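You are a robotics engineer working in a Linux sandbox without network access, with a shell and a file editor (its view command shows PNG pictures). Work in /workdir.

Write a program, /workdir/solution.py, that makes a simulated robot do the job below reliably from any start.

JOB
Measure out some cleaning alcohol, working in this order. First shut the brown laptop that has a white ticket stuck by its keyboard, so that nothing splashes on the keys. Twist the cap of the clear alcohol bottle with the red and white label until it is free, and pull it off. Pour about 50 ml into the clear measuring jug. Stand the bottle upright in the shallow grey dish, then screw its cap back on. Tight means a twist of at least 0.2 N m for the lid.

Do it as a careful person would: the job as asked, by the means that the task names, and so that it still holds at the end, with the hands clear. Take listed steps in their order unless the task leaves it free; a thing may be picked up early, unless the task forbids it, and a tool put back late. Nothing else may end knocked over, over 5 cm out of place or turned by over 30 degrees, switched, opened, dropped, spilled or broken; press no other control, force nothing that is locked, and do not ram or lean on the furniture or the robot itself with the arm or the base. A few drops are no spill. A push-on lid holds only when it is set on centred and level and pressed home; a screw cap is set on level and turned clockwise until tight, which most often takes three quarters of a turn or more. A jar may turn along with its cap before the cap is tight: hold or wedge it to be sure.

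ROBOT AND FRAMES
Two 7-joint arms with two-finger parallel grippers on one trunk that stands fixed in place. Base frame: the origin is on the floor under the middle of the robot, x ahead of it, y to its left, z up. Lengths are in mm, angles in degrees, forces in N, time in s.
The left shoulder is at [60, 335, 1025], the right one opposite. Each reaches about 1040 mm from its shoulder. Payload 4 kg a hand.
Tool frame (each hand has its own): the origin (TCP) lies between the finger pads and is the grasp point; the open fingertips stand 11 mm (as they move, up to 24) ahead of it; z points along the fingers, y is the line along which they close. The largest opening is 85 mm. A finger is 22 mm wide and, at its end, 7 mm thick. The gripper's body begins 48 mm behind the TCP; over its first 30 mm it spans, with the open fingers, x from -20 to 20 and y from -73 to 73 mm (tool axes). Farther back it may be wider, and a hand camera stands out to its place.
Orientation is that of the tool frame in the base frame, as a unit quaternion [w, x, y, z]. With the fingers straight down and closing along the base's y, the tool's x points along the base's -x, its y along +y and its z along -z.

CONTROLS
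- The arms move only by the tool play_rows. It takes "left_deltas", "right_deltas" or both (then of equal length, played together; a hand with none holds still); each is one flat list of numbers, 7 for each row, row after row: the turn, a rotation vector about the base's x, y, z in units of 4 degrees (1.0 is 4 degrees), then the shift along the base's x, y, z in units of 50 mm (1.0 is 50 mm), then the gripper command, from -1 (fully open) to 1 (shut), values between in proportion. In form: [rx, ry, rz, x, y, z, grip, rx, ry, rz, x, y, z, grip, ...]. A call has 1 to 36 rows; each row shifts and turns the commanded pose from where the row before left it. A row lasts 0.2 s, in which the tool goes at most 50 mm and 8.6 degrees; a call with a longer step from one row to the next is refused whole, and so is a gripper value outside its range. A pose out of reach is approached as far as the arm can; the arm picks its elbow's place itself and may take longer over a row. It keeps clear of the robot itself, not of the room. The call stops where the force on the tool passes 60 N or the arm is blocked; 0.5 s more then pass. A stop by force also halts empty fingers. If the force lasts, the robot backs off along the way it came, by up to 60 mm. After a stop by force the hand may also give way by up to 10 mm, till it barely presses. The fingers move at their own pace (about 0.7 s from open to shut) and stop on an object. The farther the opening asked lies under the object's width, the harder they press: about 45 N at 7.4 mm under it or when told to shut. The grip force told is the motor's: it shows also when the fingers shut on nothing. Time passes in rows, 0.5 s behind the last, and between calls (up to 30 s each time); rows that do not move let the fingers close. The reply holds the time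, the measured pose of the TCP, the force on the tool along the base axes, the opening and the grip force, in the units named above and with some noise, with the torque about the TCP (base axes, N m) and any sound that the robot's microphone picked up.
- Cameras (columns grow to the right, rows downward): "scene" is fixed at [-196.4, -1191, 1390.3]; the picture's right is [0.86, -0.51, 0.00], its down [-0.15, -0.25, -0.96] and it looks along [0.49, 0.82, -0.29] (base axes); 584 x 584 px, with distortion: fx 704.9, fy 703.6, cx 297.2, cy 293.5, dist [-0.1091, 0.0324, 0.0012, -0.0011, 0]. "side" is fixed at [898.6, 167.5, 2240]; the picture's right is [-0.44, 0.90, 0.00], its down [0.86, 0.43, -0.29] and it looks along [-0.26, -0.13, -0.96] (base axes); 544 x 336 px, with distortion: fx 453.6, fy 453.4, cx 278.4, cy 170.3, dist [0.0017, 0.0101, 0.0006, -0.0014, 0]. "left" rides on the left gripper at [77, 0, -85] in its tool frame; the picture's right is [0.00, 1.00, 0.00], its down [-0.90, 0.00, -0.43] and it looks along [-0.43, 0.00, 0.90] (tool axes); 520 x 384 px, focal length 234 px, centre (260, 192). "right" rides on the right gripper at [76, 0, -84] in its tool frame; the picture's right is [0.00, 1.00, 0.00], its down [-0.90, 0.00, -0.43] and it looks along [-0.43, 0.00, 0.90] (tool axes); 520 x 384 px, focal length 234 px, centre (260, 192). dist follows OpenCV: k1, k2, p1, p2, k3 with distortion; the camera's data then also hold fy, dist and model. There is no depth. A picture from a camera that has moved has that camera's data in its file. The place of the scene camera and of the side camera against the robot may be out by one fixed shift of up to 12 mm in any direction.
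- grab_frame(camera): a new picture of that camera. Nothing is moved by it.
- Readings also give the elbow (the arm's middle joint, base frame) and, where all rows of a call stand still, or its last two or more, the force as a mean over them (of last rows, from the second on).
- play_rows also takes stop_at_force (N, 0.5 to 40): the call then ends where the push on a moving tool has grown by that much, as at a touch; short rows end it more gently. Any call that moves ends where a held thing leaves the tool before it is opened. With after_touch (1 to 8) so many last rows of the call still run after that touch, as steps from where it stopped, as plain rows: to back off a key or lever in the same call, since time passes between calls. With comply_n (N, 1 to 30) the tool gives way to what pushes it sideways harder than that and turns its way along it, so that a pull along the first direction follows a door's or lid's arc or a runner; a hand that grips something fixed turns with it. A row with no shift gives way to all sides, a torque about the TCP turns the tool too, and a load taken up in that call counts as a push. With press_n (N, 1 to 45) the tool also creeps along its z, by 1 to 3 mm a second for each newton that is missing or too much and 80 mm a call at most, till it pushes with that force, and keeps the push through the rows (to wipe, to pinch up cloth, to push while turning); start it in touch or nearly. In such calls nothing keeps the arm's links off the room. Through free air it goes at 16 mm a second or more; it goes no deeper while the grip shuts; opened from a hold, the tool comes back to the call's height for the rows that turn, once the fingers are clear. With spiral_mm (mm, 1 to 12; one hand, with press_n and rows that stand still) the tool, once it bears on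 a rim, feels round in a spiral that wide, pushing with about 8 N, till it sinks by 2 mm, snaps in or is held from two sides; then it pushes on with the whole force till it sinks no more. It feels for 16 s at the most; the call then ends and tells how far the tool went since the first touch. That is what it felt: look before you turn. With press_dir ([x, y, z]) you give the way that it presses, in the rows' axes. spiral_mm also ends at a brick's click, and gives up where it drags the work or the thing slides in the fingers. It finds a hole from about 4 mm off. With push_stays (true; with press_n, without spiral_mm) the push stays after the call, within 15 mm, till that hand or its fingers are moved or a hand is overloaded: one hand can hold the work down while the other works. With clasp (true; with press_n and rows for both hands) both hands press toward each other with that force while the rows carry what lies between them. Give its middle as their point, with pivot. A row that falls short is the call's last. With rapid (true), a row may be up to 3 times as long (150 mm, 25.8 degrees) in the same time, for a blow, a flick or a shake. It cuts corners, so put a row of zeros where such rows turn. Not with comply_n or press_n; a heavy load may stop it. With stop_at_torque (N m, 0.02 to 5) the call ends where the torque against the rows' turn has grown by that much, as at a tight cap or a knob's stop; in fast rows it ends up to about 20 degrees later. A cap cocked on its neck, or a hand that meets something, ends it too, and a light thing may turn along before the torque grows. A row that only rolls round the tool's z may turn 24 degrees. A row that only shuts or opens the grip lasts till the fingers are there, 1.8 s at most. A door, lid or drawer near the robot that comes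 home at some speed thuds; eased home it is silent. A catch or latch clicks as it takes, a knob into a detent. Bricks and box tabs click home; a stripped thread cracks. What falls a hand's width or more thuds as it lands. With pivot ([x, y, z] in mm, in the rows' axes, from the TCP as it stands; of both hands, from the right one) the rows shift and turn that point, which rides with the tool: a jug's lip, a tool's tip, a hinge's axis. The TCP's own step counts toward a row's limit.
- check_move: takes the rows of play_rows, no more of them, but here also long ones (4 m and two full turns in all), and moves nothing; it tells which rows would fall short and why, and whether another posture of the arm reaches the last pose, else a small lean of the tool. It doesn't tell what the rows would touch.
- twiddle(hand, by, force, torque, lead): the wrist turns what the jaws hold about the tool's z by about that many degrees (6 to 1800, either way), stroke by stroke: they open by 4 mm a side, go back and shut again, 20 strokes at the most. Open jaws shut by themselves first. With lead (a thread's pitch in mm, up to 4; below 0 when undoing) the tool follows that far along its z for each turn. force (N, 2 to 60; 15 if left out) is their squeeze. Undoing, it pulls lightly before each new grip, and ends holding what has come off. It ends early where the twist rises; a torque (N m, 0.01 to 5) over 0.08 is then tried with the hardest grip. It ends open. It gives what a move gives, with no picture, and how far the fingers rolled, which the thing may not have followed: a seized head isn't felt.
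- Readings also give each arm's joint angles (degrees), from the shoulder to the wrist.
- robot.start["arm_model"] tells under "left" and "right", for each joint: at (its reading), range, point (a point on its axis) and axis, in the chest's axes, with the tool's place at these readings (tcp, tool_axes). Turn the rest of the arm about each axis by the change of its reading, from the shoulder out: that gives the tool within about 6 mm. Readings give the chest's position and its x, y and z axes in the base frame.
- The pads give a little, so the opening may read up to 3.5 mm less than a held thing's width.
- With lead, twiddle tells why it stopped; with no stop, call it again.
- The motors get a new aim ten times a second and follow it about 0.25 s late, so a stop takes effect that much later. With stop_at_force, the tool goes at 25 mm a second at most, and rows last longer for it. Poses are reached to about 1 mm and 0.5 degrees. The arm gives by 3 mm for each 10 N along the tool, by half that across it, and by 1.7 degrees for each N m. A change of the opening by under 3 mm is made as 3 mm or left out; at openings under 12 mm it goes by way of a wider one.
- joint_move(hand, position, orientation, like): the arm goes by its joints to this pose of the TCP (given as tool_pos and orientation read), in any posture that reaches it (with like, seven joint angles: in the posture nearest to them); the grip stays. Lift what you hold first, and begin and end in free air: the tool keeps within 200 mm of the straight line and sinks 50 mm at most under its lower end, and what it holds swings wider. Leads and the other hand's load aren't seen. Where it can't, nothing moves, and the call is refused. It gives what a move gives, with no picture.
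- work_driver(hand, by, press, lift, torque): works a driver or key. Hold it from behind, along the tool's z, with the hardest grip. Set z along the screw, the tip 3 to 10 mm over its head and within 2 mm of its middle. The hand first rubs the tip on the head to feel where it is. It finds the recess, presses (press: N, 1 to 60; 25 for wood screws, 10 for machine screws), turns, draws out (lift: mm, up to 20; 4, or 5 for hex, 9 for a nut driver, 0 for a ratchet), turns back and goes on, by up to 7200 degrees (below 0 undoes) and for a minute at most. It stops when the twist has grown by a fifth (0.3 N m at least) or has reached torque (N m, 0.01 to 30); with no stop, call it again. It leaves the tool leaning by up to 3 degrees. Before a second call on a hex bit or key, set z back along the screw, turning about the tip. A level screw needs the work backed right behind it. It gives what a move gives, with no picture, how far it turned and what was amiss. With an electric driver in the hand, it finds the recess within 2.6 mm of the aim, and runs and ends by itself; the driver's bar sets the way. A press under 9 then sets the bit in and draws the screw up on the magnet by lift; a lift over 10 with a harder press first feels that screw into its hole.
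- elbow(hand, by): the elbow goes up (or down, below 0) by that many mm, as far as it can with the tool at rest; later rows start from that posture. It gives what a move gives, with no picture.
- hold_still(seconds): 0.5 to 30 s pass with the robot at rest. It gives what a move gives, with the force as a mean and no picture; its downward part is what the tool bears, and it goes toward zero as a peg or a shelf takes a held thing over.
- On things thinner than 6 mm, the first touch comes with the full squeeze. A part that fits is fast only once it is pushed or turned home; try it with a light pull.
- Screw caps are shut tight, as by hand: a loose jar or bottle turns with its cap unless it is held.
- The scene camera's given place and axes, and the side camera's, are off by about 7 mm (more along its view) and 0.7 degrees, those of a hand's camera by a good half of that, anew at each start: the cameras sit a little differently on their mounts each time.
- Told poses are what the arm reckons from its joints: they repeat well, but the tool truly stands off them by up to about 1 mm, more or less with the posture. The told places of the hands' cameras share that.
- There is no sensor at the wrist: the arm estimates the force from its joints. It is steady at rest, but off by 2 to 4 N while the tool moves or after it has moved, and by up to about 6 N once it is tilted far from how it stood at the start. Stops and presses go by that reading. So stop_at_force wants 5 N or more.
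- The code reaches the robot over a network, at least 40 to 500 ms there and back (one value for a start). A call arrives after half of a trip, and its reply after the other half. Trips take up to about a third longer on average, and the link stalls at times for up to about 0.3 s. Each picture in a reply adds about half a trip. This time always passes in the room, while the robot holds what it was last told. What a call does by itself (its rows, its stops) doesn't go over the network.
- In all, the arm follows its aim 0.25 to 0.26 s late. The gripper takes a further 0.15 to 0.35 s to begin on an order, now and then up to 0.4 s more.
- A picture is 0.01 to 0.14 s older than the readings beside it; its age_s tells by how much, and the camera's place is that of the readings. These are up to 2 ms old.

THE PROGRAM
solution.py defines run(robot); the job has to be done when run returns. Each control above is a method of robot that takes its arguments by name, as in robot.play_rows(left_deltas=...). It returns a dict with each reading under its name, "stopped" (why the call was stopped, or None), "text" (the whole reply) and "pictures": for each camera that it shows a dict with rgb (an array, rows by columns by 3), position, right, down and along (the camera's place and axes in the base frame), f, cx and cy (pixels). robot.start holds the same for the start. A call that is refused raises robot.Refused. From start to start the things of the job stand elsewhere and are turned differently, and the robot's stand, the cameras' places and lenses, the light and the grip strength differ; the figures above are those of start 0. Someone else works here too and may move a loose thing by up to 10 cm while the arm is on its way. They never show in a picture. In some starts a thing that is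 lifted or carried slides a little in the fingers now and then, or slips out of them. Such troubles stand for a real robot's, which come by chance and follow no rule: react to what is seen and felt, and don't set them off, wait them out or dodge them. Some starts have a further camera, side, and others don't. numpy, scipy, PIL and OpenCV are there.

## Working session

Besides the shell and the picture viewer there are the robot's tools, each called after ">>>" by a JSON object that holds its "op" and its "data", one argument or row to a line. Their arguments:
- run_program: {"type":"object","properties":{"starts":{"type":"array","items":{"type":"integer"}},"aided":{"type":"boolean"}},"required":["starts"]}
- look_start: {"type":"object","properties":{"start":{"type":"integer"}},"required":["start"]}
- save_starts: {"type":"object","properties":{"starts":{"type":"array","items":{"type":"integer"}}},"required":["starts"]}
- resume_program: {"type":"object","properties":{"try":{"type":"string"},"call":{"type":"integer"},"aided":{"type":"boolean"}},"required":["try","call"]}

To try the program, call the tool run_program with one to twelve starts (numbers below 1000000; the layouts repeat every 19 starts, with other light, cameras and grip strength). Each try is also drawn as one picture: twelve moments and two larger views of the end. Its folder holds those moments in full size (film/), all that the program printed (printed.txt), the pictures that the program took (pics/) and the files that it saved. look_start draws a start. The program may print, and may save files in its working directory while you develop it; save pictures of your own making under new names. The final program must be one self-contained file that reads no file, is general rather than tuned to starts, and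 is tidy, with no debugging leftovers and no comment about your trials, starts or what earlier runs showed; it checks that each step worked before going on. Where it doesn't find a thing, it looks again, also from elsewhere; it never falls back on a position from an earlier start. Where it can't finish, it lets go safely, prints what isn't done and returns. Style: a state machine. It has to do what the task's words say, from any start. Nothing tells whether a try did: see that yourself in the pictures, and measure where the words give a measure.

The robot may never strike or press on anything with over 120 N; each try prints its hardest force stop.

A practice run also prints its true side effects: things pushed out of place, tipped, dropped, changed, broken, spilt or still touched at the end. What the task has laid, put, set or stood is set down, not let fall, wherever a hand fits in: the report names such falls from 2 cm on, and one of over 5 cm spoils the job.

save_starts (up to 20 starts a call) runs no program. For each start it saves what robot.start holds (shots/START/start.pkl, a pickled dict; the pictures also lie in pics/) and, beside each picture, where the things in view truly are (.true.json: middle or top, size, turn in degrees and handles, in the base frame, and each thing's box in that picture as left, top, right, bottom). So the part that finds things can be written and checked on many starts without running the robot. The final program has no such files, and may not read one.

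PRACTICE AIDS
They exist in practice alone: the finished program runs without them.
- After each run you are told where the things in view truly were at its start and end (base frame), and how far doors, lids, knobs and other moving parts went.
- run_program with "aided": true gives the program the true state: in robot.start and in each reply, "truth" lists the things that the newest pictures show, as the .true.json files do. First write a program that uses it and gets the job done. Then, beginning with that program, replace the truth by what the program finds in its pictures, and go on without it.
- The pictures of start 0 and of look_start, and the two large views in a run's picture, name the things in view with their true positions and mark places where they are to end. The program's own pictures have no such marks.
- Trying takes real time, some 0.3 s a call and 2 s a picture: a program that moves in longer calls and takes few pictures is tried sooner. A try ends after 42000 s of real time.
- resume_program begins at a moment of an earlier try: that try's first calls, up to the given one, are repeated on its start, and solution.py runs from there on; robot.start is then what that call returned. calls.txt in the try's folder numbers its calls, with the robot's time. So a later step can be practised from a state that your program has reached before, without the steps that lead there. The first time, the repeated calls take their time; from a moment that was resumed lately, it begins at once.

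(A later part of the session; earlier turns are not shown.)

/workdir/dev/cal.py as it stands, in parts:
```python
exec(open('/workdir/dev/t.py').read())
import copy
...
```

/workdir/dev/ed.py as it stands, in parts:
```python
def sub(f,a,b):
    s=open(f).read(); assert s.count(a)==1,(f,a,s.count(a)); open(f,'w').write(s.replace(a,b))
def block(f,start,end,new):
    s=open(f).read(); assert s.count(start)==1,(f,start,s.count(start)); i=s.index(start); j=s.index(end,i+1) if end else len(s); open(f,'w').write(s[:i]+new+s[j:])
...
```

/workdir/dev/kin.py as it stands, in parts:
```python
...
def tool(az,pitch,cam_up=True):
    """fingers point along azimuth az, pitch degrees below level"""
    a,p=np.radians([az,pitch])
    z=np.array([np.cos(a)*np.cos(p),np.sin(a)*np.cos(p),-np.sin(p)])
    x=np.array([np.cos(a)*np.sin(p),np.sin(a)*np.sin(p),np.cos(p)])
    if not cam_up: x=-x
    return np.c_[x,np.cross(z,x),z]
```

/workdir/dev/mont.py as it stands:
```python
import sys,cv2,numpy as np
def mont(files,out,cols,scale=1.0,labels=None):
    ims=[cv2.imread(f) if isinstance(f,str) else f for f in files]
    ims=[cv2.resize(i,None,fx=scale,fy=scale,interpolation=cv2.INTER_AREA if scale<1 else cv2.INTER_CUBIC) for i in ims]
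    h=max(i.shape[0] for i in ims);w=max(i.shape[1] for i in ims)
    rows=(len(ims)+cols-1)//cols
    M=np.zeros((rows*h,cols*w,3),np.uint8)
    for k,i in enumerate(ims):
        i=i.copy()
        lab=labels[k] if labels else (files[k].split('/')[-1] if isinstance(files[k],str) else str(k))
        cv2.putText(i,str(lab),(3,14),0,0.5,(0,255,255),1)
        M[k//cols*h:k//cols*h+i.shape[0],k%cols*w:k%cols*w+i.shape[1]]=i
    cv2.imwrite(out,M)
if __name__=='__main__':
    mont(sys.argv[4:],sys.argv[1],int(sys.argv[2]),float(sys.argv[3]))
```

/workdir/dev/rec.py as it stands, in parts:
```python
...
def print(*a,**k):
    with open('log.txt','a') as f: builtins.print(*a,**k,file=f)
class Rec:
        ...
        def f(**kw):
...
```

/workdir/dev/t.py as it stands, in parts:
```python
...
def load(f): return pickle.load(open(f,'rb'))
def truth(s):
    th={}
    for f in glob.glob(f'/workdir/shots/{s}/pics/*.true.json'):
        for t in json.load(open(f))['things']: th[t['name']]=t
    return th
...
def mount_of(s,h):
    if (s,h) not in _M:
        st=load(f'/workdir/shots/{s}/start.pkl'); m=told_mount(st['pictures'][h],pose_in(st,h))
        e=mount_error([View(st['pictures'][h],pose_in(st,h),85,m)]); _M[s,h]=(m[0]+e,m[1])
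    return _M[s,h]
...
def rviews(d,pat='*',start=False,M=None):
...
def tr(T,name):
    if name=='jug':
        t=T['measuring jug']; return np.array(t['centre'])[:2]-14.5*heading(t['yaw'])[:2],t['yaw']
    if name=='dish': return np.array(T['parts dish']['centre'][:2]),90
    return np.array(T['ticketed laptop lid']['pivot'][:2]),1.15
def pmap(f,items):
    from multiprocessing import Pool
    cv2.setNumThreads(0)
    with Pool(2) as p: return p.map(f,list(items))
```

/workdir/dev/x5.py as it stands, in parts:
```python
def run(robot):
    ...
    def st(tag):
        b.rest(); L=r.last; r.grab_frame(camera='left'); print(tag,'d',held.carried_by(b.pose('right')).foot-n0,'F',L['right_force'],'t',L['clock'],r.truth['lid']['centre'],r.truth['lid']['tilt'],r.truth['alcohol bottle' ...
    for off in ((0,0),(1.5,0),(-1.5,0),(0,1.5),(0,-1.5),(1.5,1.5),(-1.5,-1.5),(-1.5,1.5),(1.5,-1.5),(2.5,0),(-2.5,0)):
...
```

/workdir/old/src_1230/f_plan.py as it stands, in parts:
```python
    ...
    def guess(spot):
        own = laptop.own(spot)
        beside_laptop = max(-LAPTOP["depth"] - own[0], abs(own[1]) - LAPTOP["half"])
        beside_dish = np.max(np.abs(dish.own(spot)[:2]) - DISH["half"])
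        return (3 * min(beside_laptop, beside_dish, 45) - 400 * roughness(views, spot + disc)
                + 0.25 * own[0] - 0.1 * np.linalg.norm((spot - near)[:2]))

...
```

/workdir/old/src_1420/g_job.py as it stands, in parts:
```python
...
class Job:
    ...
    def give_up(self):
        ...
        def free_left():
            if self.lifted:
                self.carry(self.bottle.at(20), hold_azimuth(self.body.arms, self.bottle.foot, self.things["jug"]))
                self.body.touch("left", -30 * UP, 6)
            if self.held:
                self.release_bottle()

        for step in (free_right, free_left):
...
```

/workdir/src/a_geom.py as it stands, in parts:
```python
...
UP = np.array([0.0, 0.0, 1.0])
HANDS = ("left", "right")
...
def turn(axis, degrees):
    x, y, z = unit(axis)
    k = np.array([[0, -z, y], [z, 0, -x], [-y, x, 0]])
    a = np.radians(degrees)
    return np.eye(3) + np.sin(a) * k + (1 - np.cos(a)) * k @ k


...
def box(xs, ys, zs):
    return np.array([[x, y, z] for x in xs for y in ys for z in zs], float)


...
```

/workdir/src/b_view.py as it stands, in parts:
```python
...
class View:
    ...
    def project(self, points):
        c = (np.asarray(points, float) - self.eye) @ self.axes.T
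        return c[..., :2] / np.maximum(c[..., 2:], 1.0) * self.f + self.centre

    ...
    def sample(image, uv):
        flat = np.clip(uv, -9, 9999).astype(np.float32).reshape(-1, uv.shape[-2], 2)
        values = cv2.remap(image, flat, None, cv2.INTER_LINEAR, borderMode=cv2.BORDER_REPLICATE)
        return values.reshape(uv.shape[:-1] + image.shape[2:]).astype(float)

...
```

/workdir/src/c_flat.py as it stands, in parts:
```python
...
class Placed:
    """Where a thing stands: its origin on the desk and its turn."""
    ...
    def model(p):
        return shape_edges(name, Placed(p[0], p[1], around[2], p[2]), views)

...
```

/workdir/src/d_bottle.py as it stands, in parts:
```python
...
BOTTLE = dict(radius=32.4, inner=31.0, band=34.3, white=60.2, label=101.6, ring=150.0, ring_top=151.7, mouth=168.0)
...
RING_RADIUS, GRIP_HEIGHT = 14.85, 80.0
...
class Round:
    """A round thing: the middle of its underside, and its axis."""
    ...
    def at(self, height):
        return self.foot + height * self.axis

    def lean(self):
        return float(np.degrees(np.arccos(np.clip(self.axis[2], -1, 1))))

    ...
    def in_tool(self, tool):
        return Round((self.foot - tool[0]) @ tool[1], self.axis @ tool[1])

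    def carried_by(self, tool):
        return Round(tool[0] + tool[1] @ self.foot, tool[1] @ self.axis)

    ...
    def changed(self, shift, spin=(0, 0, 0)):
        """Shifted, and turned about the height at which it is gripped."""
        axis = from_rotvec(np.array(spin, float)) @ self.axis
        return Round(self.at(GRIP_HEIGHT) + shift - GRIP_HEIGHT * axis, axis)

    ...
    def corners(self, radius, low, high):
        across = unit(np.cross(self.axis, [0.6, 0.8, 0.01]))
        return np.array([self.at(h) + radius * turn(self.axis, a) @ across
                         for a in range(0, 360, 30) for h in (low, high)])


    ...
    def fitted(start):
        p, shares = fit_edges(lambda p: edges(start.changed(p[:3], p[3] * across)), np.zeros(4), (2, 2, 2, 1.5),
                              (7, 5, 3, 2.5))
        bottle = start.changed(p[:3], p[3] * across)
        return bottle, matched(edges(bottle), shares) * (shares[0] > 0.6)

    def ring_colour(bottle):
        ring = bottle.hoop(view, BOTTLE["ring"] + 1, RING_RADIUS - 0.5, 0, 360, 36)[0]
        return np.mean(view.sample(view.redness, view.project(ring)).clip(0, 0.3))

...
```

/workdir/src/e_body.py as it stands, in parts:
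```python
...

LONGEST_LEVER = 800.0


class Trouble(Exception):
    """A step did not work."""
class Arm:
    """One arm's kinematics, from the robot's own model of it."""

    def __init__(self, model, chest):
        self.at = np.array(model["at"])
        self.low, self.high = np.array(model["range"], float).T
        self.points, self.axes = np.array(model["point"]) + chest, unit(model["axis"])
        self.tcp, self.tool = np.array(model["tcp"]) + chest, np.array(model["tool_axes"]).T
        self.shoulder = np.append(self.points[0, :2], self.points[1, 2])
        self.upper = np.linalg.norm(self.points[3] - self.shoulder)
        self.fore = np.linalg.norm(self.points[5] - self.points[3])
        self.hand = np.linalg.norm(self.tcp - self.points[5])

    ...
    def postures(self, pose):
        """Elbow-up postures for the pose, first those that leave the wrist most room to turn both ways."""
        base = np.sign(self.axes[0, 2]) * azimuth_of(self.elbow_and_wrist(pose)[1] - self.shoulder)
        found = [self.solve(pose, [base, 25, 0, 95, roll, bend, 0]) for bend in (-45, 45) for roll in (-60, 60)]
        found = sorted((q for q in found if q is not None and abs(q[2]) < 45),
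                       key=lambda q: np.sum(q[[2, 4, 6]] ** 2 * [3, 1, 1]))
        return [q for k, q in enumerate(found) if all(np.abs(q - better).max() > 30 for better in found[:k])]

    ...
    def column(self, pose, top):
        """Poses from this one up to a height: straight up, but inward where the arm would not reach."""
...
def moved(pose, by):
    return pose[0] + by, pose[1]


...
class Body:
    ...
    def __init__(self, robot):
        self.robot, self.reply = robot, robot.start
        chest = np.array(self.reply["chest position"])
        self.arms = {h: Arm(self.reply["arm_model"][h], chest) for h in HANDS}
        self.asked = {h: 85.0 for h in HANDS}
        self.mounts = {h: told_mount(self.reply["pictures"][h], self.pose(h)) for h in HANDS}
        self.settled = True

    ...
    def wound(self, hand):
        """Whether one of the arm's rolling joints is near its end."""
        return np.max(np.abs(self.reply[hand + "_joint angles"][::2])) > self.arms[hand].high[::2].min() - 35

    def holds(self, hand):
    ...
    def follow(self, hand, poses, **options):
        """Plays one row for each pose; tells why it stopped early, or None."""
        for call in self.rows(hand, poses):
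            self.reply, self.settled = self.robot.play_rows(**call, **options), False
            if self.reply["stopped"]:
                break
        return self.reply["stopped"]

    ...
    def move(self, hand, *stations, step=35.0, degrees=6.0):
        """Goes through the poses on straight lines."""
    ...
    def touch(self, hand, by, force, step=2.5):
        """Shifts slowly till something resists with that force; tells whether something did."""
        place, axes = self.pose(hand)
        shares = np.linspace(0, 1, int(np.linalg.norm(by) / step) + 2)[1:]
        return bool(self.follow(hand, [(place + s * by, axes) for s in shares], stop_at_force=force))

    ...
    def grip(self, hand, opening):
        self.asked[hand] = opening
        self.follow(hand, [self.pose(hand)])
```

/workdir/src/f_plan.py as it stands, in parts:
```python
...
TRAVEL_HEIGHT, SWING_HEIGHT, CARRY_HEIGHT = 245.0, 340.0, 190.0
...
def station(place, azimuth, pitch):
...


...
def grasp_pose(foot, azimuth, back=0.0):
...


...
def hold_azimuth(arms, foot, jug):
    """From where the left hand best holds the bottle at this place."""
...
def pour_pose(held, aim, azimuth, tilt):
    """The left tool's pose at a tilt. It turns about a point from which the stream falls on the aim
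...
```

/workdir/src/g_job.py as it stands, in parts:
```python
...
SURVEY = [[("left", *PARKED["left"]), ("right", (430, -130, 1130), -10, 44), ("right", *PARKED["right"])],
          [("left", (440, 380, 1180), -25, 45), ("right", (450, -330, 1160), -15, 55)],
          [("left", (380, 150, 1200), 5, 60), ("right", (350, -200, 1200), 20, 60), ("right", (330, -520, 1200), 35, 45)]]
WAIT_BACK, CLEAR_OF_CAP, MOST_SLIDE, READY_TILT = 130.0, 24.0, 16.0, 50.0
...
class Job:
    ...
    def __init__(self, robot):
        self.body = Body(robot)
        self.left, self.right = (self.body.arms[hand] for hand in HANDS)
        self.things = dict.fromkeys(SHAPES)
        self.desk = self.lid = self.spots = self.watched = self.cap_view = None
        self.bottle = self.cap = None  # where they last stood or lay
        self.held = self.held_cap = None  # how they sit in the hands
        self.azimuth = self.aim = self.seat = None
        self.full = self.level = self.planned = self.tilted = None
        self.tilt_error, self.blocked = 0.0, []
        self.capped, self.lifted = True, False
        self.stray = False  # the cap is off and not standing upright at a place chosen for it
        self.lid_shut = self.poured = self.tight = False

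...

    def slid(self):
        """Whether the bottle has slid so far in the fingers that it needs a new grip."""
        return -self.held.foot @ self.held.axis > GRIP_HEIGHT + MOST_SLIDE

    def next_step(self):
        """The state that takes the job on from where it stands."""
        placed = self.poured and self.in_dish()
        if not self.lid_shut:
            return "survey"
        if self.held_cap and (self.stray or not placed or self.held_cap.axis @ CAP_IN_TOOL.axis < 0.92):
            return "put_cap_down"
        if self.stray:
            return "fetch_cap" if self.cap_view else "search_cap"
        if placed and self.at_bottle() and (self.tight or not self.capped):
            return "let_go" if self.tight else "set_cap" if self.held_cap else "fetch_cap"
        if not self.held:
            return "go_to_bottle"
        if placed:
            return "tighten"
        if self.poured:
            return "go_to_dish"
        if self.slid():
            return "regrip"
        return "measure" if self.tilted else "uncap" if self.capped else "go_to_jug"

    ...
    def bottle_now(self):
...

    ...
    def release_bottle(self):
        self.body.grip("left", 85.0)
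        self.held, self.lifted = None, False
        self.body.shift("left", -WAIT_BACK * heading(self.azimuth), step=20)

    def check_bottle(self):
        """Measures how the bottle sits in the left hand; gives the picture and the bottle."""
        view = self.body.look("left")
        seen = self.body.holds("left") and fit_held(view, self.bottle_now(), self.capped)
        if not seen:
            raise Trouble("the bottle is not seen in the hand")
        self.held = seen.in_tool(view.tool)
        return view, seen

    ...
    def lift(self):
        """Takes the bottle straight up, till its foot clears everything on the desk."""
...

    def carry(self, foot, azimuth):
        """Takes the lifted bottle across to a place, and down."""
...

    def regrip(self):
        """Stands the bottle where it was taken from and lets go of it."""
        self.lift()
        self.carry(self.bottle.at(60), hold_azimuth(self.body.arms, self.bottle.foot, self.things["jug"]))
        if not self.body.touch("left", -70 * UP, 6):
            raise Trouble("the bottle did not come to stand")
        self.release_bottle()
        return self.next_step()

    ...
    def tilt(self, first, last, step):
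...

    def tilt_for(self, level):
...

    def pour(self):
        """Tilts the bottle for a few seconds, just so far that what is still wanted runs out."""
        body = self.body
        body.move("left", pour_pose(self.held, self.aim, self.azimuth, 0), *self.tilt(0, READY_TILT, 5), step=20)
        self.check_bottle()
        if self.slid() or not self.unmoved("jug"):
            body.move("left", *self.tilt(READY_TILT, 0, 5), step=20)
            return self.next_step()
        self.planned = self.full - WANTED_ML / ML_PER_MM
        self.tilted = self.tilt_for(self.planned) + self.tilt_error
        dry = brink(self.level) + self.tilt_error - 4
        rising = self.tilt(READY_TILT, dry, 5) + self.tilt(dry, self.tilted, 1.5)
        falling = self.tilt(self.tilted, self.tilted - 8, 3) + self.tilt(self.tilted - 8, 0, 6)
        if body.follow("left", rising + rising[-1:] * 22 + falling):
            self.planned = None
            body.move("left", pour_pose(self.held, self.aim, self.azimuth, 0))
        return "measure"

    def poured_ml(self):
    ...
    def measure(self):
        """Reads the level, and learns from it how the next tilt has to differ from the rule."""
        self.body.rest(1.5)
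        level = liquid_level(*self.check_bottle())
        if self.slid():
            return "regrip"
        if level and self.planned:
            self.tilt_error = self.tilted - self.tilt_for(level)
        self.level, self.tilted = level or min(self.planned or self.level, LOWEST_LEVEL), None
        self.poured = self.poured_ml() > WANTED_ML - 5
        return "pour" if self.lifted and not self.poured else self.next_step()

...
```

```bash
cd /workdir; cat > /tmp/e.py <<'E'
exec(open('/workdir/dev/ed.py').read())
block(D,'''    def ring_colour(bottle):''','''    bottle, match = max(fits''','''    def likeliest(lean):
        """The bottle at this lean whose ring lies best on the picture's red."""
        axis = turn(across, lean) @ guess.axis
        feet = tcp + box(np.arange(-8, 9), (-1, 0, 1), -np.arange(65, 135, 0.7)) @ [np.cross(across, axis), across, axis]
        rings = [Round((0, 0, 0), axis).corners(RING_RADIUS + out, BOTTLE["ring"] + 0.5, BOTTLE["ring_top"])
                 for out in (-1, 1.5)]
        on, off = (view.sample(view.redness, view.project(feet[:, None] + ring)).clip(0, 0.3).mean(1) for ring in rings)
        return Round(feet[np.argmax(on - off)], axis)

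    fits = [fitted(guess)]
    if fits[0][1] < 0.8:
        fits += [fitted(likeliest(lean)) for lean in range(-18, 19, 3)]
''')
E
cat dev/ed.py; python3 /tmp/e.py; sed -n '/^def fit_held/,/^def cap_height/p' src/d_bottle.py
```

```text
def sub(f,a,b):
    s=open(f).read(); assert s.count(a)==1,(f,a,s.count(a)); open(f,'w').write(s.replace(a,b))
def block(f,start,end,new):
    s=open(f).read(); assert s.count(start)==1,(f,start,s.count(start)); i=s.index(start); j=s.index(end,i+1) if end else len(s); open(f,'w').write(s[:i]+new+s[j:])
A,B,C,D,E,F,G=['/workdir/src/'+n+'.py' for n in 'a_geom b_view c_flat d_bottle e_body f_plan g_job'.split()]
def fit_held(view, guess, capped):
    """The bottle in the camera's own hand, where it may have slid and turned between the pads, or None."""
    tcp, across = view.tool[0], view.tool[1][:, 1]

    def edges(bottle):
        ring, label = ring_edges(bottle, view), label_edges(bottle, view)
        return ring[:1 if capped else 2] + [label[1], *label[3:]]

    def fitted(start):
        p, shares = fit_edges(lambda p: edges(start.changed(p[:3], p[3] * across)), np.zeros(4), (2, 2, 2, 1.5),
                              (7, 5, 3, 2.5))
        bottle = start.changed(p[:3], p[3] * across)
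        return bottle, matched(edges(bottle), shares) * (shares[0] > 0.6)

    def likeliest(lean):
        """The bottle at this lean whose ring lies best on the picture's red."""
        axis = turn(across, lean) @ guess.axis
        feet = tcp + box(np.arange(-8, 9), (-1, 0, 1), -np.arange(65, 135, 0.7)) @ [np.cross(across, axis), across, axis]
        rings = [Round((0, 0, 0), axis).corners(RING_RADIUS + out, BOTTLE["ring"] + 0.5, BOTTLE["ring_top"])
                 for out in (-1, 1.5)]
        on, off = (view.sample(view.redness, view.project(feet[:, None] + ring)).clip(0, 0.3).mean(1) for ring in rings)
        return Round(feet[np.argmax(on - off)], axis)

    fits = [fitted(guess)]
    if fits[0][1] < 0.8:
        fits += [fitted(likeliest(lean)) for lean in range(-18, 19, 3)]
    bottle, match = max(fits, key=lambda fit: fit[1])
    return bottle if match > 0.5 else None


def cap_height(view, bottle):
```

```bash
cd /workdir; cat > dev/t_held.py <<'E'
exec(open('/workdir/dev/t.py').read())
import inspect
src=open('/workdir/src/d_bottle.py').read(); i=src.index('def fit_held'); j=src.index('def cap_height')
exec(src[i:j].replace('def fit_held','def fit_all').replace('return bottle if match >','return fits #'))
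def one(d):
    out=[]
    rng=np.random.default_rng(1)
    for v in rviews(d,'*_left'):
        if not 55<v.opening<63 or 'alcohol bottle' not in v.truth: continue
        tag=v.name.split('_',1)[1]
        if tag.startswith(('uncap','tighten')) and rng.random()<0.85: continue
        T=v.truth; tb=T['alcohol bottle']
        capped=np.linalg.norm(np.array(T['lid']['centre'])-tb['centre'])<95
        g=Round([-78.6,0,17.5],[0.979,0,-0.2])
        for k in range(2):
            gg=g.carried_by(v.tool)
            if k: gg=gg.changed(gg.axis*rng.uniform(3,9),v.tool[1][:,1]*rng.uniform(-8,8))
            t=time.time(); fits=fit_all(v,gg,capped); t=time.time()-t
            b,m=max(fits,key=lambda f:f[1])
            rival=max([f[1] for f in fits if np.linalg.norm(f[0].foot-b.foot)>6] or [0])
            out.append((d[-12:],v.name,k,bool(capped),round(m,2),round(rival,2),round(float(np.linalg.norm(b.at(84)-tb['centre'])),1),round(b.lean()-tb.get('tilt',0),1),b.in_tool(v.tool).foot.round(1).tolist(),round(t,1)))
    return out
R=sum(pmap(one,sorted(glob.glob('/workdir/runs/02[2-5]*'))),[])
print(len(R))
m=np.array([r[4] for r in R]); print('match pct',np.percentile(m,[0,1,5,25,50]),'rival',np.percentile([r[5] for r in R],[50,90,99,100]),'time',np.percentile([r[-1] for r in R],[50,100]))
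for r in R:
    if r[4]<0.68 or r[6]>3.5 or abs(r[7])>2.5 or r[5]>0.6: print(r)
E
timeout 570 python3 dev/t_held.py 2>&1 | tail -50
```

```text
('025_start197', '034_measure_left', 1, False, np.float64(0.93), np.float64(0.75), 2.1, -0.1, [-78.8, -0.2, 17.5], 2.0)
('025_start197', '035_pour_left', 1, False, np.float64(0.87), np.float64(0.62), 1.8, -0.1, [-78.6, -0.2, 17.5], 2.0)
('025_start197', '041_pour_left', 1, False, np.float64(0.87), np.float64(0.62), 1.8, 0.5, [-78.6, -0.0, 16.2], 1.9)
('025_start197', '044_pour_left', 1, False, np.float64(0.87), np.float64(0.65), 1.7, 0.3, [-78.5, 0.0, 16.2], 1.9)
('025_start197', '049_measure_left', 1, False, np.float64(0.93), np.float64(0.75), 1.6, -0.1, [-78.5, -0.1, 16.3], 2.1)
('025_start197', '052_measure_left', 1, False, np.float64(0.89), np.float64(0.72), 1.7, -0.6, [-78.8, -0.2, 17.3], 2.0)
('025_start197', '064_measure_left', 1, False, np.float64(0.78), np.float64(0.64), 0.6, 0.1, [-78.9, -0.1, 17.1], 2.0)
('025_start198', '025_measure_left', 1, False, np.float64(0.86), np.float64(0.76), 2.0, -0.7, [-79.0, -0.4, 16.2], 2.3)
('025_start200', '011_take_bottle_left', 1, True, np.float64(0.85), np.float64(0.73), 1.4, 0.3, [-78.2, -0.7, 18.5], 2.0)
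('025_start200', '014_uncap_left', 1, True, np.float64(0.87), np.float64(0.73), 1.9, -0.9, [-78.2, -0.6, 19.1], 2.0)
('025_start200', '024_go_to_jug_left', 1, False, np.float64(0.88), np.float64(0.69), 0.3, -0.9, [-77.9, -0.8, 18.7], 2.1)
('025_start200', '027_measure_left', 1, False, np.float64(0.87), np.float64(0.68), 0.5, 0.3, [-77.7, -0.6, 18.1], 2.1)
('025_start200', '028_go_to_dish_left', 1, False, np.float64(0.87), np.float64(0.66), 1.0, 0.2, [-77.6, -0.6, 18.2], 2.1)
('025_start200', '040_set_cap_left', 1, True, np.float64(0.91), np.float64(0.62), 0.6, 0.3, [-78.6, -0.6, 15.3], 2.2)
('025_start202', '011_take_bottle_left', 1, True, np.float64(0.84), np.float64(0.77), 2.1, 0.5, [-78.7, -1.2, 16.3], 2.1)
('025_start202', '014_uncap_left', 1, True, np.float64(0.8), np.float64(0.72), 2.0, 0.4, [-78.6, -1.2, 17.1], 2.1)
('025_start202', '021_go_to_jug_left', 0, False, np.float64(0.89), np.float64(0.65), 1.1, -0.6, [-78.8, -1.0, 17.3], 2.1)
('025_start202', '022_go_to_jug_left', 1, False, np.float64(0.8), np.float64(0.64), 1.9, -0.9, [-78.6, -0.6, 16.5], 2.1)
('025_start202', '026_go_to_dish_left', 1, False, np.float64(0.86), np.float64(0.64), 1.6, 0.2, [-78.6, -1.0, 17.5], 2.0)
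('025_start202', '028_stand_bottle_left', 1, False, np.float64(0.88), np.float64(0.62), 1.9, 0.1, [-78.7, -1.0, 18.1], 2.1)
('025_start203', '014_uncap_left', 1, True, np.float64(0.92), np.float64(0.72), 1.4, 0.4, [-78.4, 0.1, 17.8], 1.9)
('025_start203', '032_go_to_jug_left', 1, False, np.float64(0.9), np.float64(0.67), 1.3, 0.2, [-79.1, 0.1, 18.3], 2.1)
('025_start203', '035_measure_left', 1, False, np.float64(0.88), np.float64(0.77), 1.0, -0.8, [-79.0, 0.2, 18.1], 2.2)
('025_start203', '036_go_to_dish_left', 1, False, np.float64(0.88), np.float64(0.72), 0.5, -0.7, [-78.7, 0.1, 17.6], 2.1)
('025_start203', '038_stand_bottle_left', 1, False, np.float64(0.92), np.float64(0.73), 1.8, 0.5, [-79.0, 0.2, 18.6], 2.0)
('025_start203', '040_stand_bottle_left', 1, False, np.float64(0.91), np.float64(0.76), 0.3, 0.2, [-78.7, 0.1, 17.4], 2.1)
('025_start203', '049_tighten_left', 1, True, np.float64(0.98), np.float64(0.66), 0.9, 0.5, [-78.9, 0.1, 14.8], 2.2)
('025_start203', '054_tighten_left', 1, True, np.float64(0.98), np.float64(0.64), 0.5, 0.9, [-79.0, -0.1, 14.0], 2.2)
('025_start204', '023_pour_left', 0, False, np.float64(0.76), np.float64(0.61), 1.0, 0.2, [-79.4, -0.5, 17.0], 2.3)
('025_start204', '023_pour_left', 1, False, np.float64(0.78), np.float64(0.62), 1.0, 0.2, [-79.4, -0.4, 17.0], 2.2)
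('025_start204', '026_go_to_dish_left', 0, False, np.float64(0.94), np.float64(0.79), 1.0, -0.8, [-82.3, 0.1, 20.1], 2.3)
('025_start204', '027_go_to_dish_left', 1, False, np.float64(0.96), np.float64(0.76), 0.5, -0.5, [-82.3, 0.0, 19.1], 2.3)
('025_start204', '029_stand_bottle_left', 1, False, np.float64(0.89), np.float64(0.64), 0.9, -1.0, [-82.6, 0.1, 19.5], 2.3)
('025_start204', '031_go_to_dish_left', 0, False, np.float64(0.81), np.float64(0.71), 0.8, -0.8, [-85.6, -0.1, 17.3], 2.6)
('025_start204', '031_go_to_dish_left', 1, False, np.float64(0.9), np.float64(0.74), 0.9, -0.8, [-85.7, 0.0, 17.5], 2.2)
('025_start204', '032_go_to_dish_left', 0, False, np.float64(0.85), np.float64(0.72), 1.2, -1.0, [-85.6, 0.0, 17.4], 2.2)
('025_start204', '032_go_to_dish_left', 1, False, np.float64(0.84), np.float64(0.72), 1.1, -1.0, [-85.6, 0.0, 17.3], 2.1)
('025_start204', '033_go_to_dish_left', 0, False, np.float64(0.85), np.float64(0.68), 0.7, -0.7, [-85.7, 0.1, 17.4], 2.1)
('025_start204', '033_go_to_dish_left', 1, False, np.float64(0.82), np.float64(0.68), 0.9, -0.9, [-85.7, 0.0, 16.5], 2.1)
('025_start204', '034_go_to_dish_left', 0, False, np.float64(0.83), np.float64(0.72), 1.1, -0.9, [-85.7, -0.1, 17.2], 2.0)
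('025_start204', '034_go_to_dish_left', 1, False, np.float64(0.86), np.float64(0.61), 1.1, -1.0, [-85.6, -0.0, 16.2], 2.0)
('025_start204', '035_go_to_dish_left', 0, False, np.float64(0.83), np.float64(0.69), 1.0, -0.9, [-85.7, -0.0, 16.6], 1.9)
('025_start204', '036_go_to_dish_left', 0, False, np.float64(0.95), np.float64(0.67), 1.3, -0.2, [-91.4, 0.1, 14.6], 1.9)
('025_start204', '036_go_to_dish_left', 1, False, np.float64(0.92), np.float64(0.71), 1.0, -0.2, [-91.3, 0.0, 14.3], 1.9)
('025_start204', '037_go_to_dish_left', 0, False, np.float64(0.94), np.float64(0.71), 0.8, -0.1, [-91.4, 0.1, 14.3], 2.0)
('025_start204', '037_go_to_dish_left', 1, False, np.float64(0.94), np.float64(0.73), 0.8, -0.1, [-91.4, 0.1, 14.3], 1.9)
('025_start204', '039_go_to_dish_left', 1, False, np.float64(0.95), np.float64(0.61), 1.7, -0.7, [-94.0, 0.1, 13.0], 1.8)
('025_start207', '014_uncap_left', 1, True, np.float64(0.96), np.float64(0.67), 1.7, -0.8, [-78.1, 0.3, 17.7], 1.8)
('025_start207', '024_go_to_jug_left', 1, False, np.float64(0.95), np.float64(0.62), 1.9, -0.7, [-78.5, 0.3, 17.5], 1.9)
('025_start207', '028_go_to_dish_left', 1, False, np.float64(0.94), np.float64(0.68), 1.6, -0.8, [-78.2, 0.3, 17.7], 2.0)
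```

```bash
cd /workdir; sed -i 's/ or r\[5\]>0.6: print/ or r[5]>r[4]-0.03: print/; s/round(m,2),round(rival,2)/round(float(m),2),round(float(rival),2)/' dev/t_held.py; timeout 570 python3 dev/t_held.py 2>&1 | tail -40
```

```text
736
match pct [0.58 0.76 0.8  0.85 0.9 ] rival [0.44 0.73 0.89 0.94] time [1.8 2.1]
('022_start159', '037_tighten_left', 0, True, 0.83, 0.0, 5.1, 1.1, [-81.5, 0.3, 17.7], 0.1)
('022_start161', '027_go_to_jug_left', 0, False, 0.94, 0.91, 1.8, 0.4, [-113.5, -0.5, 36.8], 1.8)
('022_start161', '031_go_to_jug_left', 0, False, 0.92, 0.91, 2.1, -0.2, [-113.5, -0.5, 37.0], 1.9)
('022_start161', '031_go_to_jug_left', 1, False, 0.91, 0.89, 2.0, -0.3, [-113.6, -0.5, 36.7], 1.9)
('022_start166', '037_tighten_left', 1, True, 0.72, 0.68, 7.2, 5.2, [-76.8, 0.6, 1.0], 1.9)
('022_start168', '018_go_to_jug_left', 0, False, 0.92, 0.92, 403.4, 5.2, [-82.9, -0.4, 27.9], 1.9)
('022_start168', '018_go_to_jug_left', 1, False, 0.92, 0.82, 399.5, 3.1, [-83.8, -0.4, 20.3], 1.9)
('022_start168', '020_measure_left', 0, False, 0.97, 0.78, 404.4, 0.7, [-83.7, -0.4, 19.8], 2.0)
('022_start168', '020_measure_left', 1, False, 0.98, 0.75, 404.1, 1.1, [-84.1, -0.4, 18.9], 2.0)
('022_start168', '021_go_to_dish_left', 0, False, 0.98, 0.78, 225.2, 0.3, [-83.4, -0.3, 19.9], 2.0)
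('022_start168', '021_go_to_dish_left', 1, False, 0.98, 0.8, 225.2, 0.3, [-83.4, -0.3, 19.9], 2.0)
('022_start168', '023_stand_bottle_left', 0, False, 0.94, 0.8, 331.0, 0.4, [-83.6, -0.3, 21.0], 2.0)
('022_start168', '023_stand_bottle_left', 1, False, 0.94, 0.74, 331.0, 0.4, [-83.6, -0.3, 21.0], 1.9)
('022_start168', '025_stand_bottle_left', 0, False, 0.95, 0.74, 325.2, 0.5, [-83.4, -0.3, 20.0], 1.9)
('022_start168', '025_stand_bottle_left', 1, False, 0.95, 0.69, 325.3, 0.5, [-83.4, -0.3, 20.1], 1.9)
('022_start168', '033_take_bottle_left', 0, False, 0.97, 0.0, 325.5, 0.5, [-79.2, -0.2, 16.9], 0.1)
('022_start168', '033_take_bottle_left', 1, False, 0.97, 0.37, 325.4, 0.6, [-79.2, -0.2, 16.7], 2.0)
('022_start172', '022_go_to_dish_left', 1, False, 0.96, 0.94, 1.8, 0.5, [-90.0, 0.5, 21.9], 1.9)
('022_start172', '038_tighten_left', 1, True, 0.73, 0.71, 6.2, 1.6, [-80.5, 0.0, 20.1], 2.0)
('023_start182', '035_pour_left', 1, False, 0.77, 0.75, 4.9, -0.2, [-78.4, 0.0, 23.2], 2.0)
('023_start182', '050_set_cap_left', 1, True, 0.6, 0.5, 9.7, 3.4, [-68.0, -0.1, 22.0], 1.8)
('023_start182', '051_tighten_left', 1, True, 0.58, 0.57, 9.4, 6.2, [-74.8, -2.2, 0.1], 1.9)
('024_start189', '009_take_bottle_left', 1, True, 0.83, 0.81, 7.8, 4.1, [-75.4, -0.6, 5.8], 2.1)
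('024_start190', '055_tighten_left', 1, True, 0.84, 0.0, 5.7, 2.0, [-79.9, 0.4, 18.9], 0.1)
('024_start201', '012_uncap_left', 1, True, 0.68, 0.67, 4.6, 4.3, [-75.6, 0.2, 10.6], 2.0)
```

```bash
cd /workdir; sed -n 1,22p runs/025_start197/log.txt | cut -c1-250; sed -n 14,36p runs/025_start197/calls.txt | tr '\n' ';'; grep -h -A12 "^> go_to_bottle" runs/020_start148/log.txt runs/022_start161/log.txt | cut -c1-200 | head -40
```

```text
> survey t 0.0 real 0 q [42, -1, 14, 72, 0, 109, 153] [22, 7, -15, 80, 2, 93, 143] low elbows [1446, 1441]
  #3 find_bottle  R[697.7 -59.3 761.5] lean 0.0 err [-0.3 -1.3  1.5]
  #3 find_shape laptop P[906. 242.] 1 
  #3 find_shape dish P[ 800.9 -121.6] 89 err [ 0.9 -1.6]
  #3 find_shape jug P[ 545.8 -146.3] 259 err [ 0.1 -1.3]
  #3 lid_angle  70.0 
> shut_lid t 39.2 real 104 q [22, -32, -10, 130, 34, 38, -51] [-45, -20, 5, 125, -48, 61, 84] low elbows [1380, 1421]
  #4 still_there laptop True 
   [play_rows] stopped in row 17 (left hand): force
  #5 find_shape laptop None 
> go_to_bottle t 102.2 real 272 q [21, -32, -10, 130, 34, 38, -52] [73, 27, -1, 126, -103, -72, 29] low elbows [1324, 1235]
  #7 find_bottle  R[697.7 -55.9 761. ] lean 0.0 err [-0.3  2.1  1. ]
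> take_bottle t 126.2 real 332 q [-8, 68, -13, 45, -65, 89, 112] [-45, -20, 5, 126, -48, 60, 84] low elbows [1186, 1421]
  #8 fit_standing  R[698.1 -57.4 760.1] lean 0.0 err [0.1 0.6 0.1]
  #9 fit_standing  R[698.5 -57.2 760.1] lean 0.0 err [0.5 0.8 0.1]
  #10 fit_standing  R[699.  -57.5 760.4] lean 0.0 err [1.  0.5 0.4]
  #10 fit_with_mount  R[699.  -57.3 760.5] lean 0.0 err [1.  0.7 0.5]
  #11 fit_held  R[697.6 -57.  760.6] lean 0.5 err [0.7 0.2 0.6] intool [-78.2   0.9  16.2]
  #11 cap_height  155.1 
  #11 liquid_level  75.6 
> uncap t 145.2 real 384 q [2, 82, -16, 44, -67, 75, 123] [-45, -20, 5, 126, -48, 60, 84] low elbows [1078, 1421]
  #12 fit_held  R[697.6 -57.  760.6] lean 0.5 err [0.7 0.2 0.6] intool [-78.2   1.   16.2]
14 66.4 s play_rows;15 68.2 s play_rows;16 72.3 s play_rows;17 75.7 s play_rows;18 77.0 s hold_still;19 77.3 s grab_frame;20 79.7 s play_rows;21 83.8 s joint_move;22 84.9 s play_rows;23 93.3 s joint_move;24 93.6 s check_move;25 97.4 s play_rows;26 98.7 s hold_still;27 99.0 s grab_frame;28 102.2 s play_rows;29 104.2 s play_rows;30 112.4 s joint_move;31 113.4 s play_rows;32 122.2 s joint_move;33 122.5 s check_move;34 124.9 s play_rows;35 126.2 s hold_still;36 126.5 s grab_frame;> go_to_bottle t 54.2 real 178 q [11, 19, -7, 88, 8, 57, -21] [-56, -40, -64, 109, -23, 46, -16] low elbows [1364, 1341]
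REFUSED joint_move it found no way there; nothing moved
  #5 find_bottle  R[ 545.7 -254.6  759.2] lean 0.0 err [-1.3  3.4 -0.8]
> take_bottle t 65.0 real 211 q [-16, 70, -78, 117, -4, -28, 73] [-56, -40, -64, 109, -23, 46, -16] low elbows [1172, 1341]
  #6 fit_standing  R[ 546.6 -258.3  757.6] lean 0.0 err [-0.4 -0.3 -2.4]
  #7 fit_standing  R[ 546.4 -258.3  758.5] lean 0.0 err [-0.6 -0.3 -1.5]
  #8 fit_standing  R[ 546.5 -259.2  758.9] lean 0.0 err [-0.5 -1.2 -1.1]
  #8 fit_with_mount  R[ 546.3 -258.1  759.4] lean 0.0 err [-0.7 -0.1 -0.6]
  #9 fit_held  R[ 545.8 -257.2  759.5] lean 0.6 err [-0.8  1.  -0.5] intool [-77.8  -0.2  16.3]
  #9 cap_height  155.1 
  #9 liquid_level  55.6 
  #9 liquid_level  55.6 
> uncap t 83.4 real 269 q [2, 96, -73, 94, 13, -27, 77] [-56, -40, -64, 109, -23, 46, -16] low elbows [981, 1341]
--
> go_to_bottle t 63.6 real 185 q [11, 25, -7, 78, 9, 62, -21] [-44, -20, 6, 125, -48, 61, 84] low elbows [1346, 1421]
REFUSED joint_move it found no way there; nothing moved
  #5 find_bottle  R[ 649.7 -239.9  761.8] lean 0.0 err [-0.3  0.1  1.8]
> take_bottle t 73.8 real 213 q [-18, 71, -74, 100, 26, -9, 45] [-44, -20, 6, 125, -48, 61, 84] low elbows [1169, 1421]
  #6 fit_standing  R[ 649.7 -239.9  760.8] lean 0.0 err [-0.3  0.1  0.8]
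  #7 fit_standing  R[ 650.1 -239.8  760.6] lean 0.0 err [0.1 0.2 0.6]
  #8 fit_standing  R[ 650.4 -239.5  760.1] lean 0.0 err [0.4 0.5 0.1]
  #8 fit_with_mount  R[ 650.3 -239.6  760.2] lean 0.0 err [0.3 0.4 0.2]
  #9 fit_held  R[ 650.1 -239.   759.9] lean 0.5 err [ 0.3  0.2 -0.1] intool [-78.6   0.1  17. ]
  #9 cap_height  155.1 
  #9 liquid_level  63.4 
  #9 liquid_level  63.4 
> uncap t 88.7 real 254 q [0, 95, -73, 76, 40, -9, 49] [-44, -20, 6, 125, -48, 61, 84] low elbows [991, 1421]
```

```bash
cd /workdir; cat > /tmp/e.py <<'E'
exec(open('/workdir/dev/ed.py').read())
sub(D,'''    return bottle if match > 0.5 else None


def cap_height''','''    return bottle if match > 0.6 else None


def cap_height''')
sub(E,'''LONGEST_LEVER = 800.0
''','''LONGEST_LEVER = 800.0
MOST_ROLL = {"left": 90.0, "right": 180.0}  # the left wrist has to keep room for pouring
''')
sub(E,'''    def __init__(self, model, chest):
        self.at = np.array(model["at"])''','''    def __init__(self, model, chest, most_roll):
        self.at, self.most_roll = np.array(model["at"]), most_roll''')
sub(E,'''if q is not None and abs(q[2]) < 45),''','''if q is not None and abs(q[2]) < 45 and abs(q[6]) < self.most_roll),''')
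sub(E,'''Arm(self.reply["arm_model"][h], chest) for''','''Arm(self.reply["arm_model"][h], chest, MOST_ROLL[h]) for''')
sub(E,'''        """Whether one of the arm's rolling joints is near its end."""
        return np.max(np.abs(self.reply[hand + "_joint angles"][::2])) > self.arms[hand].high[::2].min() - 35
''','''        """Whether one of the arm's rolling joints has too little room left."""
        arm, rolls = self.arms[hand], np.abs(self.reply[hand + "_joint angles"][::2])
        return rolls.max() > arm.high[::2].min() - 35 or rolls[-1] > arm.most_roll
''')
sub(G,'''        self.capped, self.lifted = True, False
''','''        self.capped, self.lifted, self.poor_grip = True, False, False
''')
sub(G,'''    def slid(self):
        """Whether the bottle has slid so far in the fingers that it needs a new grip."""
        return -self.held.foot @ self.held.axis > GRIP_HEIGHT + MOST_SLIDE
''','''    def needs_regrip(self):
        """Whether the grip has proved poor, or the bottle has slid too far in it for pouring."""
        return self.poor_grip or (not self.poured and -self.held.foot @ self.held.axis > GRIP_HEIGHT + MOST_SLIDE)
''')
sub(G,'''        if placed:
            return "tighten"
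        if self.poured:
            return "go_to_dish"
        if self.slid():
            return "regrip"
''','''        if self.needs_regrip():
            return "regrip"
        if self.poured:
            return "tighten" if placed else "go_to_dish"
''')
sub(G,'''        self.held, self.lifted = None, False
''','''        self.held, self.lifted, self.poor_grip = None, False, False
''')
sub(G,'''        if not seen:
            raise Trouble("the bottle is not seen in the hand")''','''        if not seen:
            self.poor_grip = True
            raise Trouble("the bottle is not seen in the hand")''')
sub(G,'''        self.lift()
        self.carry(self.bottle.at(60), hold_azimuth(self.body.arms, self.bottle.foot, self.things["jug"]))
        if not self.body.touch("left", -70 * UP, 6):
            raise Trouble("the bottle did not come to stand")
''','''        if self.lifted:
            self.lift()
            self.carry(self.bottle.at(60), hold_azimuth(self.body.arms, self.bottle.foot, self.things["jug"]))
            if not self.body.touch("left", -70 * UP, 6):
                raise Trouble("the bottle did not come to stand")
''')
sub(G,'''        falling = self.tilt(self.tilted, self.tilted - 8, 3) + self.tilt(self.tilted - 8, 0, 6)
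        if body.follow("left", rising + rising[-1:] * 22 + falling):
            self.planned = None
            body.move("left", pour_pose(self.held, self.aim, self.azimuth, 0))
        return "measure"
''','''        stopped, reached = body.follow("left", rising + rising[-1:] * 22), self.bottle_now().lean()
        if stopped or abs(reached - self.tilted) > 1.5:
            self.planned, self.poor_grip = None, True
        body.move("left", *self.tilt(reached, reached - 8, 3), *self.tilt(reached - 8, 0, 6), step=20, degrees=7)
        return "measure"
''')
sub(G,'''            self.tilt_error = self.tilted - self.tilt_for(level)''','''            self.tilt_error = np.clip(self.tilted - self.tilt_for(level), -4, 4)''')
s=open(G).read().replace('self.slid()','self.needs_regrip()'); open(G,'w').write(s)
E
python3 /tmp/e.py; grep -n "needs_regrip" src/g_job.py; cat dev/dry.py dev/jugpic.py dev/drop.py; grep -rn "Arm(" dev/*.py | head
```

```text
48:    def needs_regrip(self):
65:        if self.needs_regrip():
299:        if self.needs_regrip():
304:        return "regrip" if self.needs_regrip() else "pour"
336:        if self.needs_regrip() or not self.unmoved("jug"):
356:        if self.needs_regrip():
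def _dry_pour(self):
    body = self.body
    body.move("left", pour_pose(self.held, self.aim, self.azimuth, 0), *self.tilt(0, READY_TILT, 5), step=20)
    self.check_bottle()
    if self.slid() or not self.unmoved("jug"):
        body.move("left", *self.tilt(READY_TILT, 0, 5), step=20)
        return self.next_step()
    ok=body.can_follow("left",self.tilt(READY_TILT,97,5)+self.tilt(97,0,6))
    if not ok: print('   CANNOT POUR')
    body.follow("left", self.tilt(READY_TILT, 0, 6))
    self.full=self.level+16.8; self.planned=None; self.tilted=90
    return "measure"
Job.pour=_dry_pour
def _jugpic(self):
    tag=REC[0].tag; REC[0].tag='jugpic'
    jug=self.on_desk(self.things['jug'].origin); nat=azimuth_of(jug-self.right.shoulder)
    obs=np.vstack([bottle_body(self.bottle),bottle_body(Round(self.on_desk(self.things['dish'].origin))),beyond_desk(self.spots),jug_body(self.things['jug'],20)])
    P=[(jug-back*heading(a)+45*UP,tool_axes(a,22)) for a in nat+np.arange(-80,81,10) for back in (130,160)]
    P=[p for p in P if way_down(self.right,p,obs)>12 and self.right.gets_down(p,1100)]
    if P:
        p=min(P,key=lambda p:apart(p[0],jug)+0.3*abs(azimuth_of(p[1][:,2])-nat))
        self.body.asked['right']=85.; self.travel(p); self.body.look('right'); self.rise('right')
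    REC[0].tag=tag
def _wrap(name):
    f=getattr(Job,name)
    def g(self):
        o=f(self)
        if self.lid_shut:
            try: self.park('left'); _jugpic(self)
            except Trouble as e: print('jugpic',e)
        return o
    setattr(Job,name,g)
_wrap('shut_lid'); _wrap('let_go')
_move=Body.move; DROPPED=[]; SLID=[]
def _seed(body): return int(abs(body.robot.start['left_tool_pos'][0]*10))
def _drop_move(self,hand,*st,**k):
    if REC[0].tag=='put_cap_down' and not DROPPED and len(st)>5 and _seed(self)%2==0:
        rng=np.random.default_rng(_seed(self))
        DROPPED.append(1); n=len(st)-2
        _move(self,hand,*st[:n],**k); p,a=self.pose(hand); t=rng.uniform(45,60)
        _move(self,hand,(p,turn(a[:,1],-t)@a)); print('   TEST DROP from',p,'tilt',t,'pitch',np.degrees(np.arcsin(-self.pose(hand)[1][2,2])))
        self.grip(hand,45.0); self.grip(hand,CAP_GRIP)
        raise Trouble('test drop')
    _move(self,hand,*st,**k)
Body.move=_drop_move
def _slid(self):
    if _seed(self.body)%2==1 and not SLID and REC[0].tag==('measure' if _seed(self.body)%4==1 else 'go_to_jug'):
        SLID.append(1); print('   TEST REGRIP'); return True
    return _Job.slid(self)
Job.slid=_slid
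```

```bash
cd /workdir; sed -i 's/self.slid()/self.needs_regrip()/' dev/dry.py; sed -i 's/_Job.slid(self)/_Job.needs_regrip(self)/; s/Job.slid=/Job.needs_regrip=/' dev/drop.py; cat > /tmp/a.py <<'E'
exec(open('/workdir/dev/t.py').read())
def one(s):
    st=load(f'/workdir/shots/{s}/start.pkl'); T=truth(s)
    chest=np.array(st['chest position']); arms={h:Arm(st['arm_model'][h],chest,MOST_ROLL[h]) for h in HANDS}; L=arms['left']
    if not all(k in T for k in ('measuring jug','alcohol bottle','parts dish')): return f'{s} missing'
    j,yaw=tr(T,'jug'); jug=Placed(*j,760,yaw); out=[]
    for name,foot in (('b',np.append(T['alcohol bottle']['centre'][:2],760)),('d',np.append(T['parts dish']['centre'][:2],762))):
        az=hold_azimuth(arms,foot,jug)
        for back,up in ((130,170),(220,220),(60,300)):
            pose=moved(grasp_pose(foot,az,back),up*UP); top=L.column(pose,760+SWING_HEIGHT)[-1]
            P=L.postures(top); out.append(f"{name}{az:.0f}:"+('|'.join(str(np.round(q[4:]).astype(int).tolist()).replace(' ','') for q in P) or 'NONE'))
    if s==100:
        for stn in SURVEY:
            for hand,*w in stn:
                if hand=='left': out.append('S'+str([np.round(q).astype(int).tolist() for q in L.postures(station(*w))]))
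    return f'{s} '+' '.join(out)
for r in pmap(one,range(100,119)): print(r)
E
python3 /tmp/a.py
```

```text
multiprocessing.pool.RemoteTraceback: 
"""
Traceback (most recent call last):
  File "/tmp/a.py", line 3, in one
    st=load(f'/workdir/shots/{s}/start.pkl'); T=truth(s)
  File "<string>", line 7, in load
FileNotFoundError: [Errno 2] No such file or directory: '/workdir/shots/103/start.pkl'
"""

The above exception was the direct cause of the following exception:

Traceback (most recent call last):
  File "/tmp/a.py", line 17, in <module>
    for r in pmap(one,range(100,119)): print(r)
             ~~~~^^^^^^^^^^^^^^^^^^^^
  File "<string>", line 64, in pmap
FileNotFoundError: [Errno 2] No such file or directory: '/workdir/shots/103/start.pkl'
```

```bash
cd /workdir; ls shots | tr '\n' ' '; sed -i "s/for r in pmap(one,range(100,119))/S=sorted(int(x) for x in os.listdir('shots') if x.isdigit()); S=list({(s-100)%19:s for s in S[::-1]}.values())\nfor r in pmap(one,S)/; s/if s==100:/if s==S[0]:/" /tmp/a.py; python3 /tmp/a.py
```

```text
0 1 10 11 12 13 14 15 16 17 18 2 3 4 5 6 7 8 9 18 b-70:[79,-68,-33] b-70:[94,-78,-33] b-70:[74,-59,-43] d-70:[83,-60,-59] d-70:[86,-68,-55] d-70:[86,-55,-72] S[[24, -32, -9, 131, 36, 39, -53]] S[[-36, -11, 2, 108, -43, 66, 75]] S[[48, -8, -1, 93, 24, 77, -56], [-73, -45, -44, 92, -42, 90, 14]]
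17 b-70:[83,-69,-39] b-70:[94,-78,-38] b-70:[80,-61,-48] d-70:[86,-61,-67] d-70:[88,-68,-61] d-70:[90,-57,-81]
16 b-70:[115,-94,-33] b-70:[125,-102,-32] b-70:[106,-89,-43] d-70:[87,-69,-52] d-70:[93,-77,-50] d-70:[86,-63,-62]
15 b-70:[57,-50,-33] b-70:[65,-59,-32] b-70:[60,-40,-43] d-70:[77,-55,-53] d-70:[80,-63,-48] d-70:[81,-48,-66]
14 b-80:[84,-72,-32] b-80:[100,-82,-31] b-80:[77,-62,-42] d-70:[72,-54,-46] d-70:[77,-62,-43] d-70:[76,-47,-58]
13 b-70:[78,-65,-39] b-70:[88,-73,-38] b-70:[76,-56,-49] d-60:[79,-49,-64] d-60:[79,-56,-56] d-60:[88,-44,-82]
12 b-70:[62,-52,-36] b-70:[70,-61,-34] b-70:[65,-43,-46] d-70:[77,-55,-53] d-70:[80,-63,-48] d-70:[81,-48,-66]
11 b-70:[99,-82,-40] b-70:[109,-91,-39] b-70:[93,-76,-49] d-70:[91,-74,-59] d-70:[96,-82,-56] d-70:[90,-68,-68]
10 b-70:[91,-75,-41] b-70:[101,-84,-39] b-70:[86,-68,-50] d-65:[86,-60,-69] d-65:[87,-67,-62] d-65:[91,-56,-84]
9 b-70:[71,-52,-46] b-70:[75,-60,-43] b-70:[75,-45,-58] d-70:[81,-56,-60] d-70:[83,-63,-55] d-70:[86,-50,-74]
8 b-70:[97,-80,-34] b-70:[110,-89,-33] b-70:[89,-72,-44] d-70:[91,-74,-59] d-70:[96,-82,-56] d-70:[90,-68,-68]
7 b-95:[97,-99,-76] b-95:[97,-106,-80] b-95:[96,-94,-82] d-70:[88,-65,-66] d-70:[90,-73,-61] d-70:[90,-61,-78]
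6 b-70:[86,-72,-37] b-70:[98,-81,-36] b-70:[81,-64,-47] d-70:[90,-70,-66] d-70:[93,-77,-61] d-70:[91,-65,-77]
5 b-70:[87,-70,-50] b-70:[93,-78,-48] b-70:[86,-63,-60] d-70:[88,-65,-66] d-70:[90,-73,-61] d-70:[90,-61,-78]
4 b-70:[79,-66,-38] b-70:[90,-75,-37] b-70:[76,-58,-47] d-70:[83,-60,-59] d-70:[86,-68,-55] d-70:[86,-55,-72]
3 b-70:[112,-91,-34] b-70:[123,-100,-32] b-70:[103,-86,-43] d-70:[91,-74,-59] d-70:[96,-82,-56] d-70:[90,-68,-68]
2 b-70:[103,-84,-32] b-70:[117,-94,-31] b-70:[94,-77,-43] d-70:[80,-59,-52] d-70:[84,-67,-49] d-70:[82,-53,-64]
1 b-70:[78,-58,-51] b-70:[82,-66,-47] b-70:[80,-51,-62] d-45:[39,-24,-26]|[19,-17,8] d-45:[36,-34,-23] d-45:[26,-3,2]|[-8,-3,39]|[69,-14,-60]
0 b-70:[112,-91,-33] b-70:[123,-100,-31] b-70:[103,-86,-42] d-70:[83,-64,-52] d-70:[89,-72,-49] d-70:[84,-58,-63]
```

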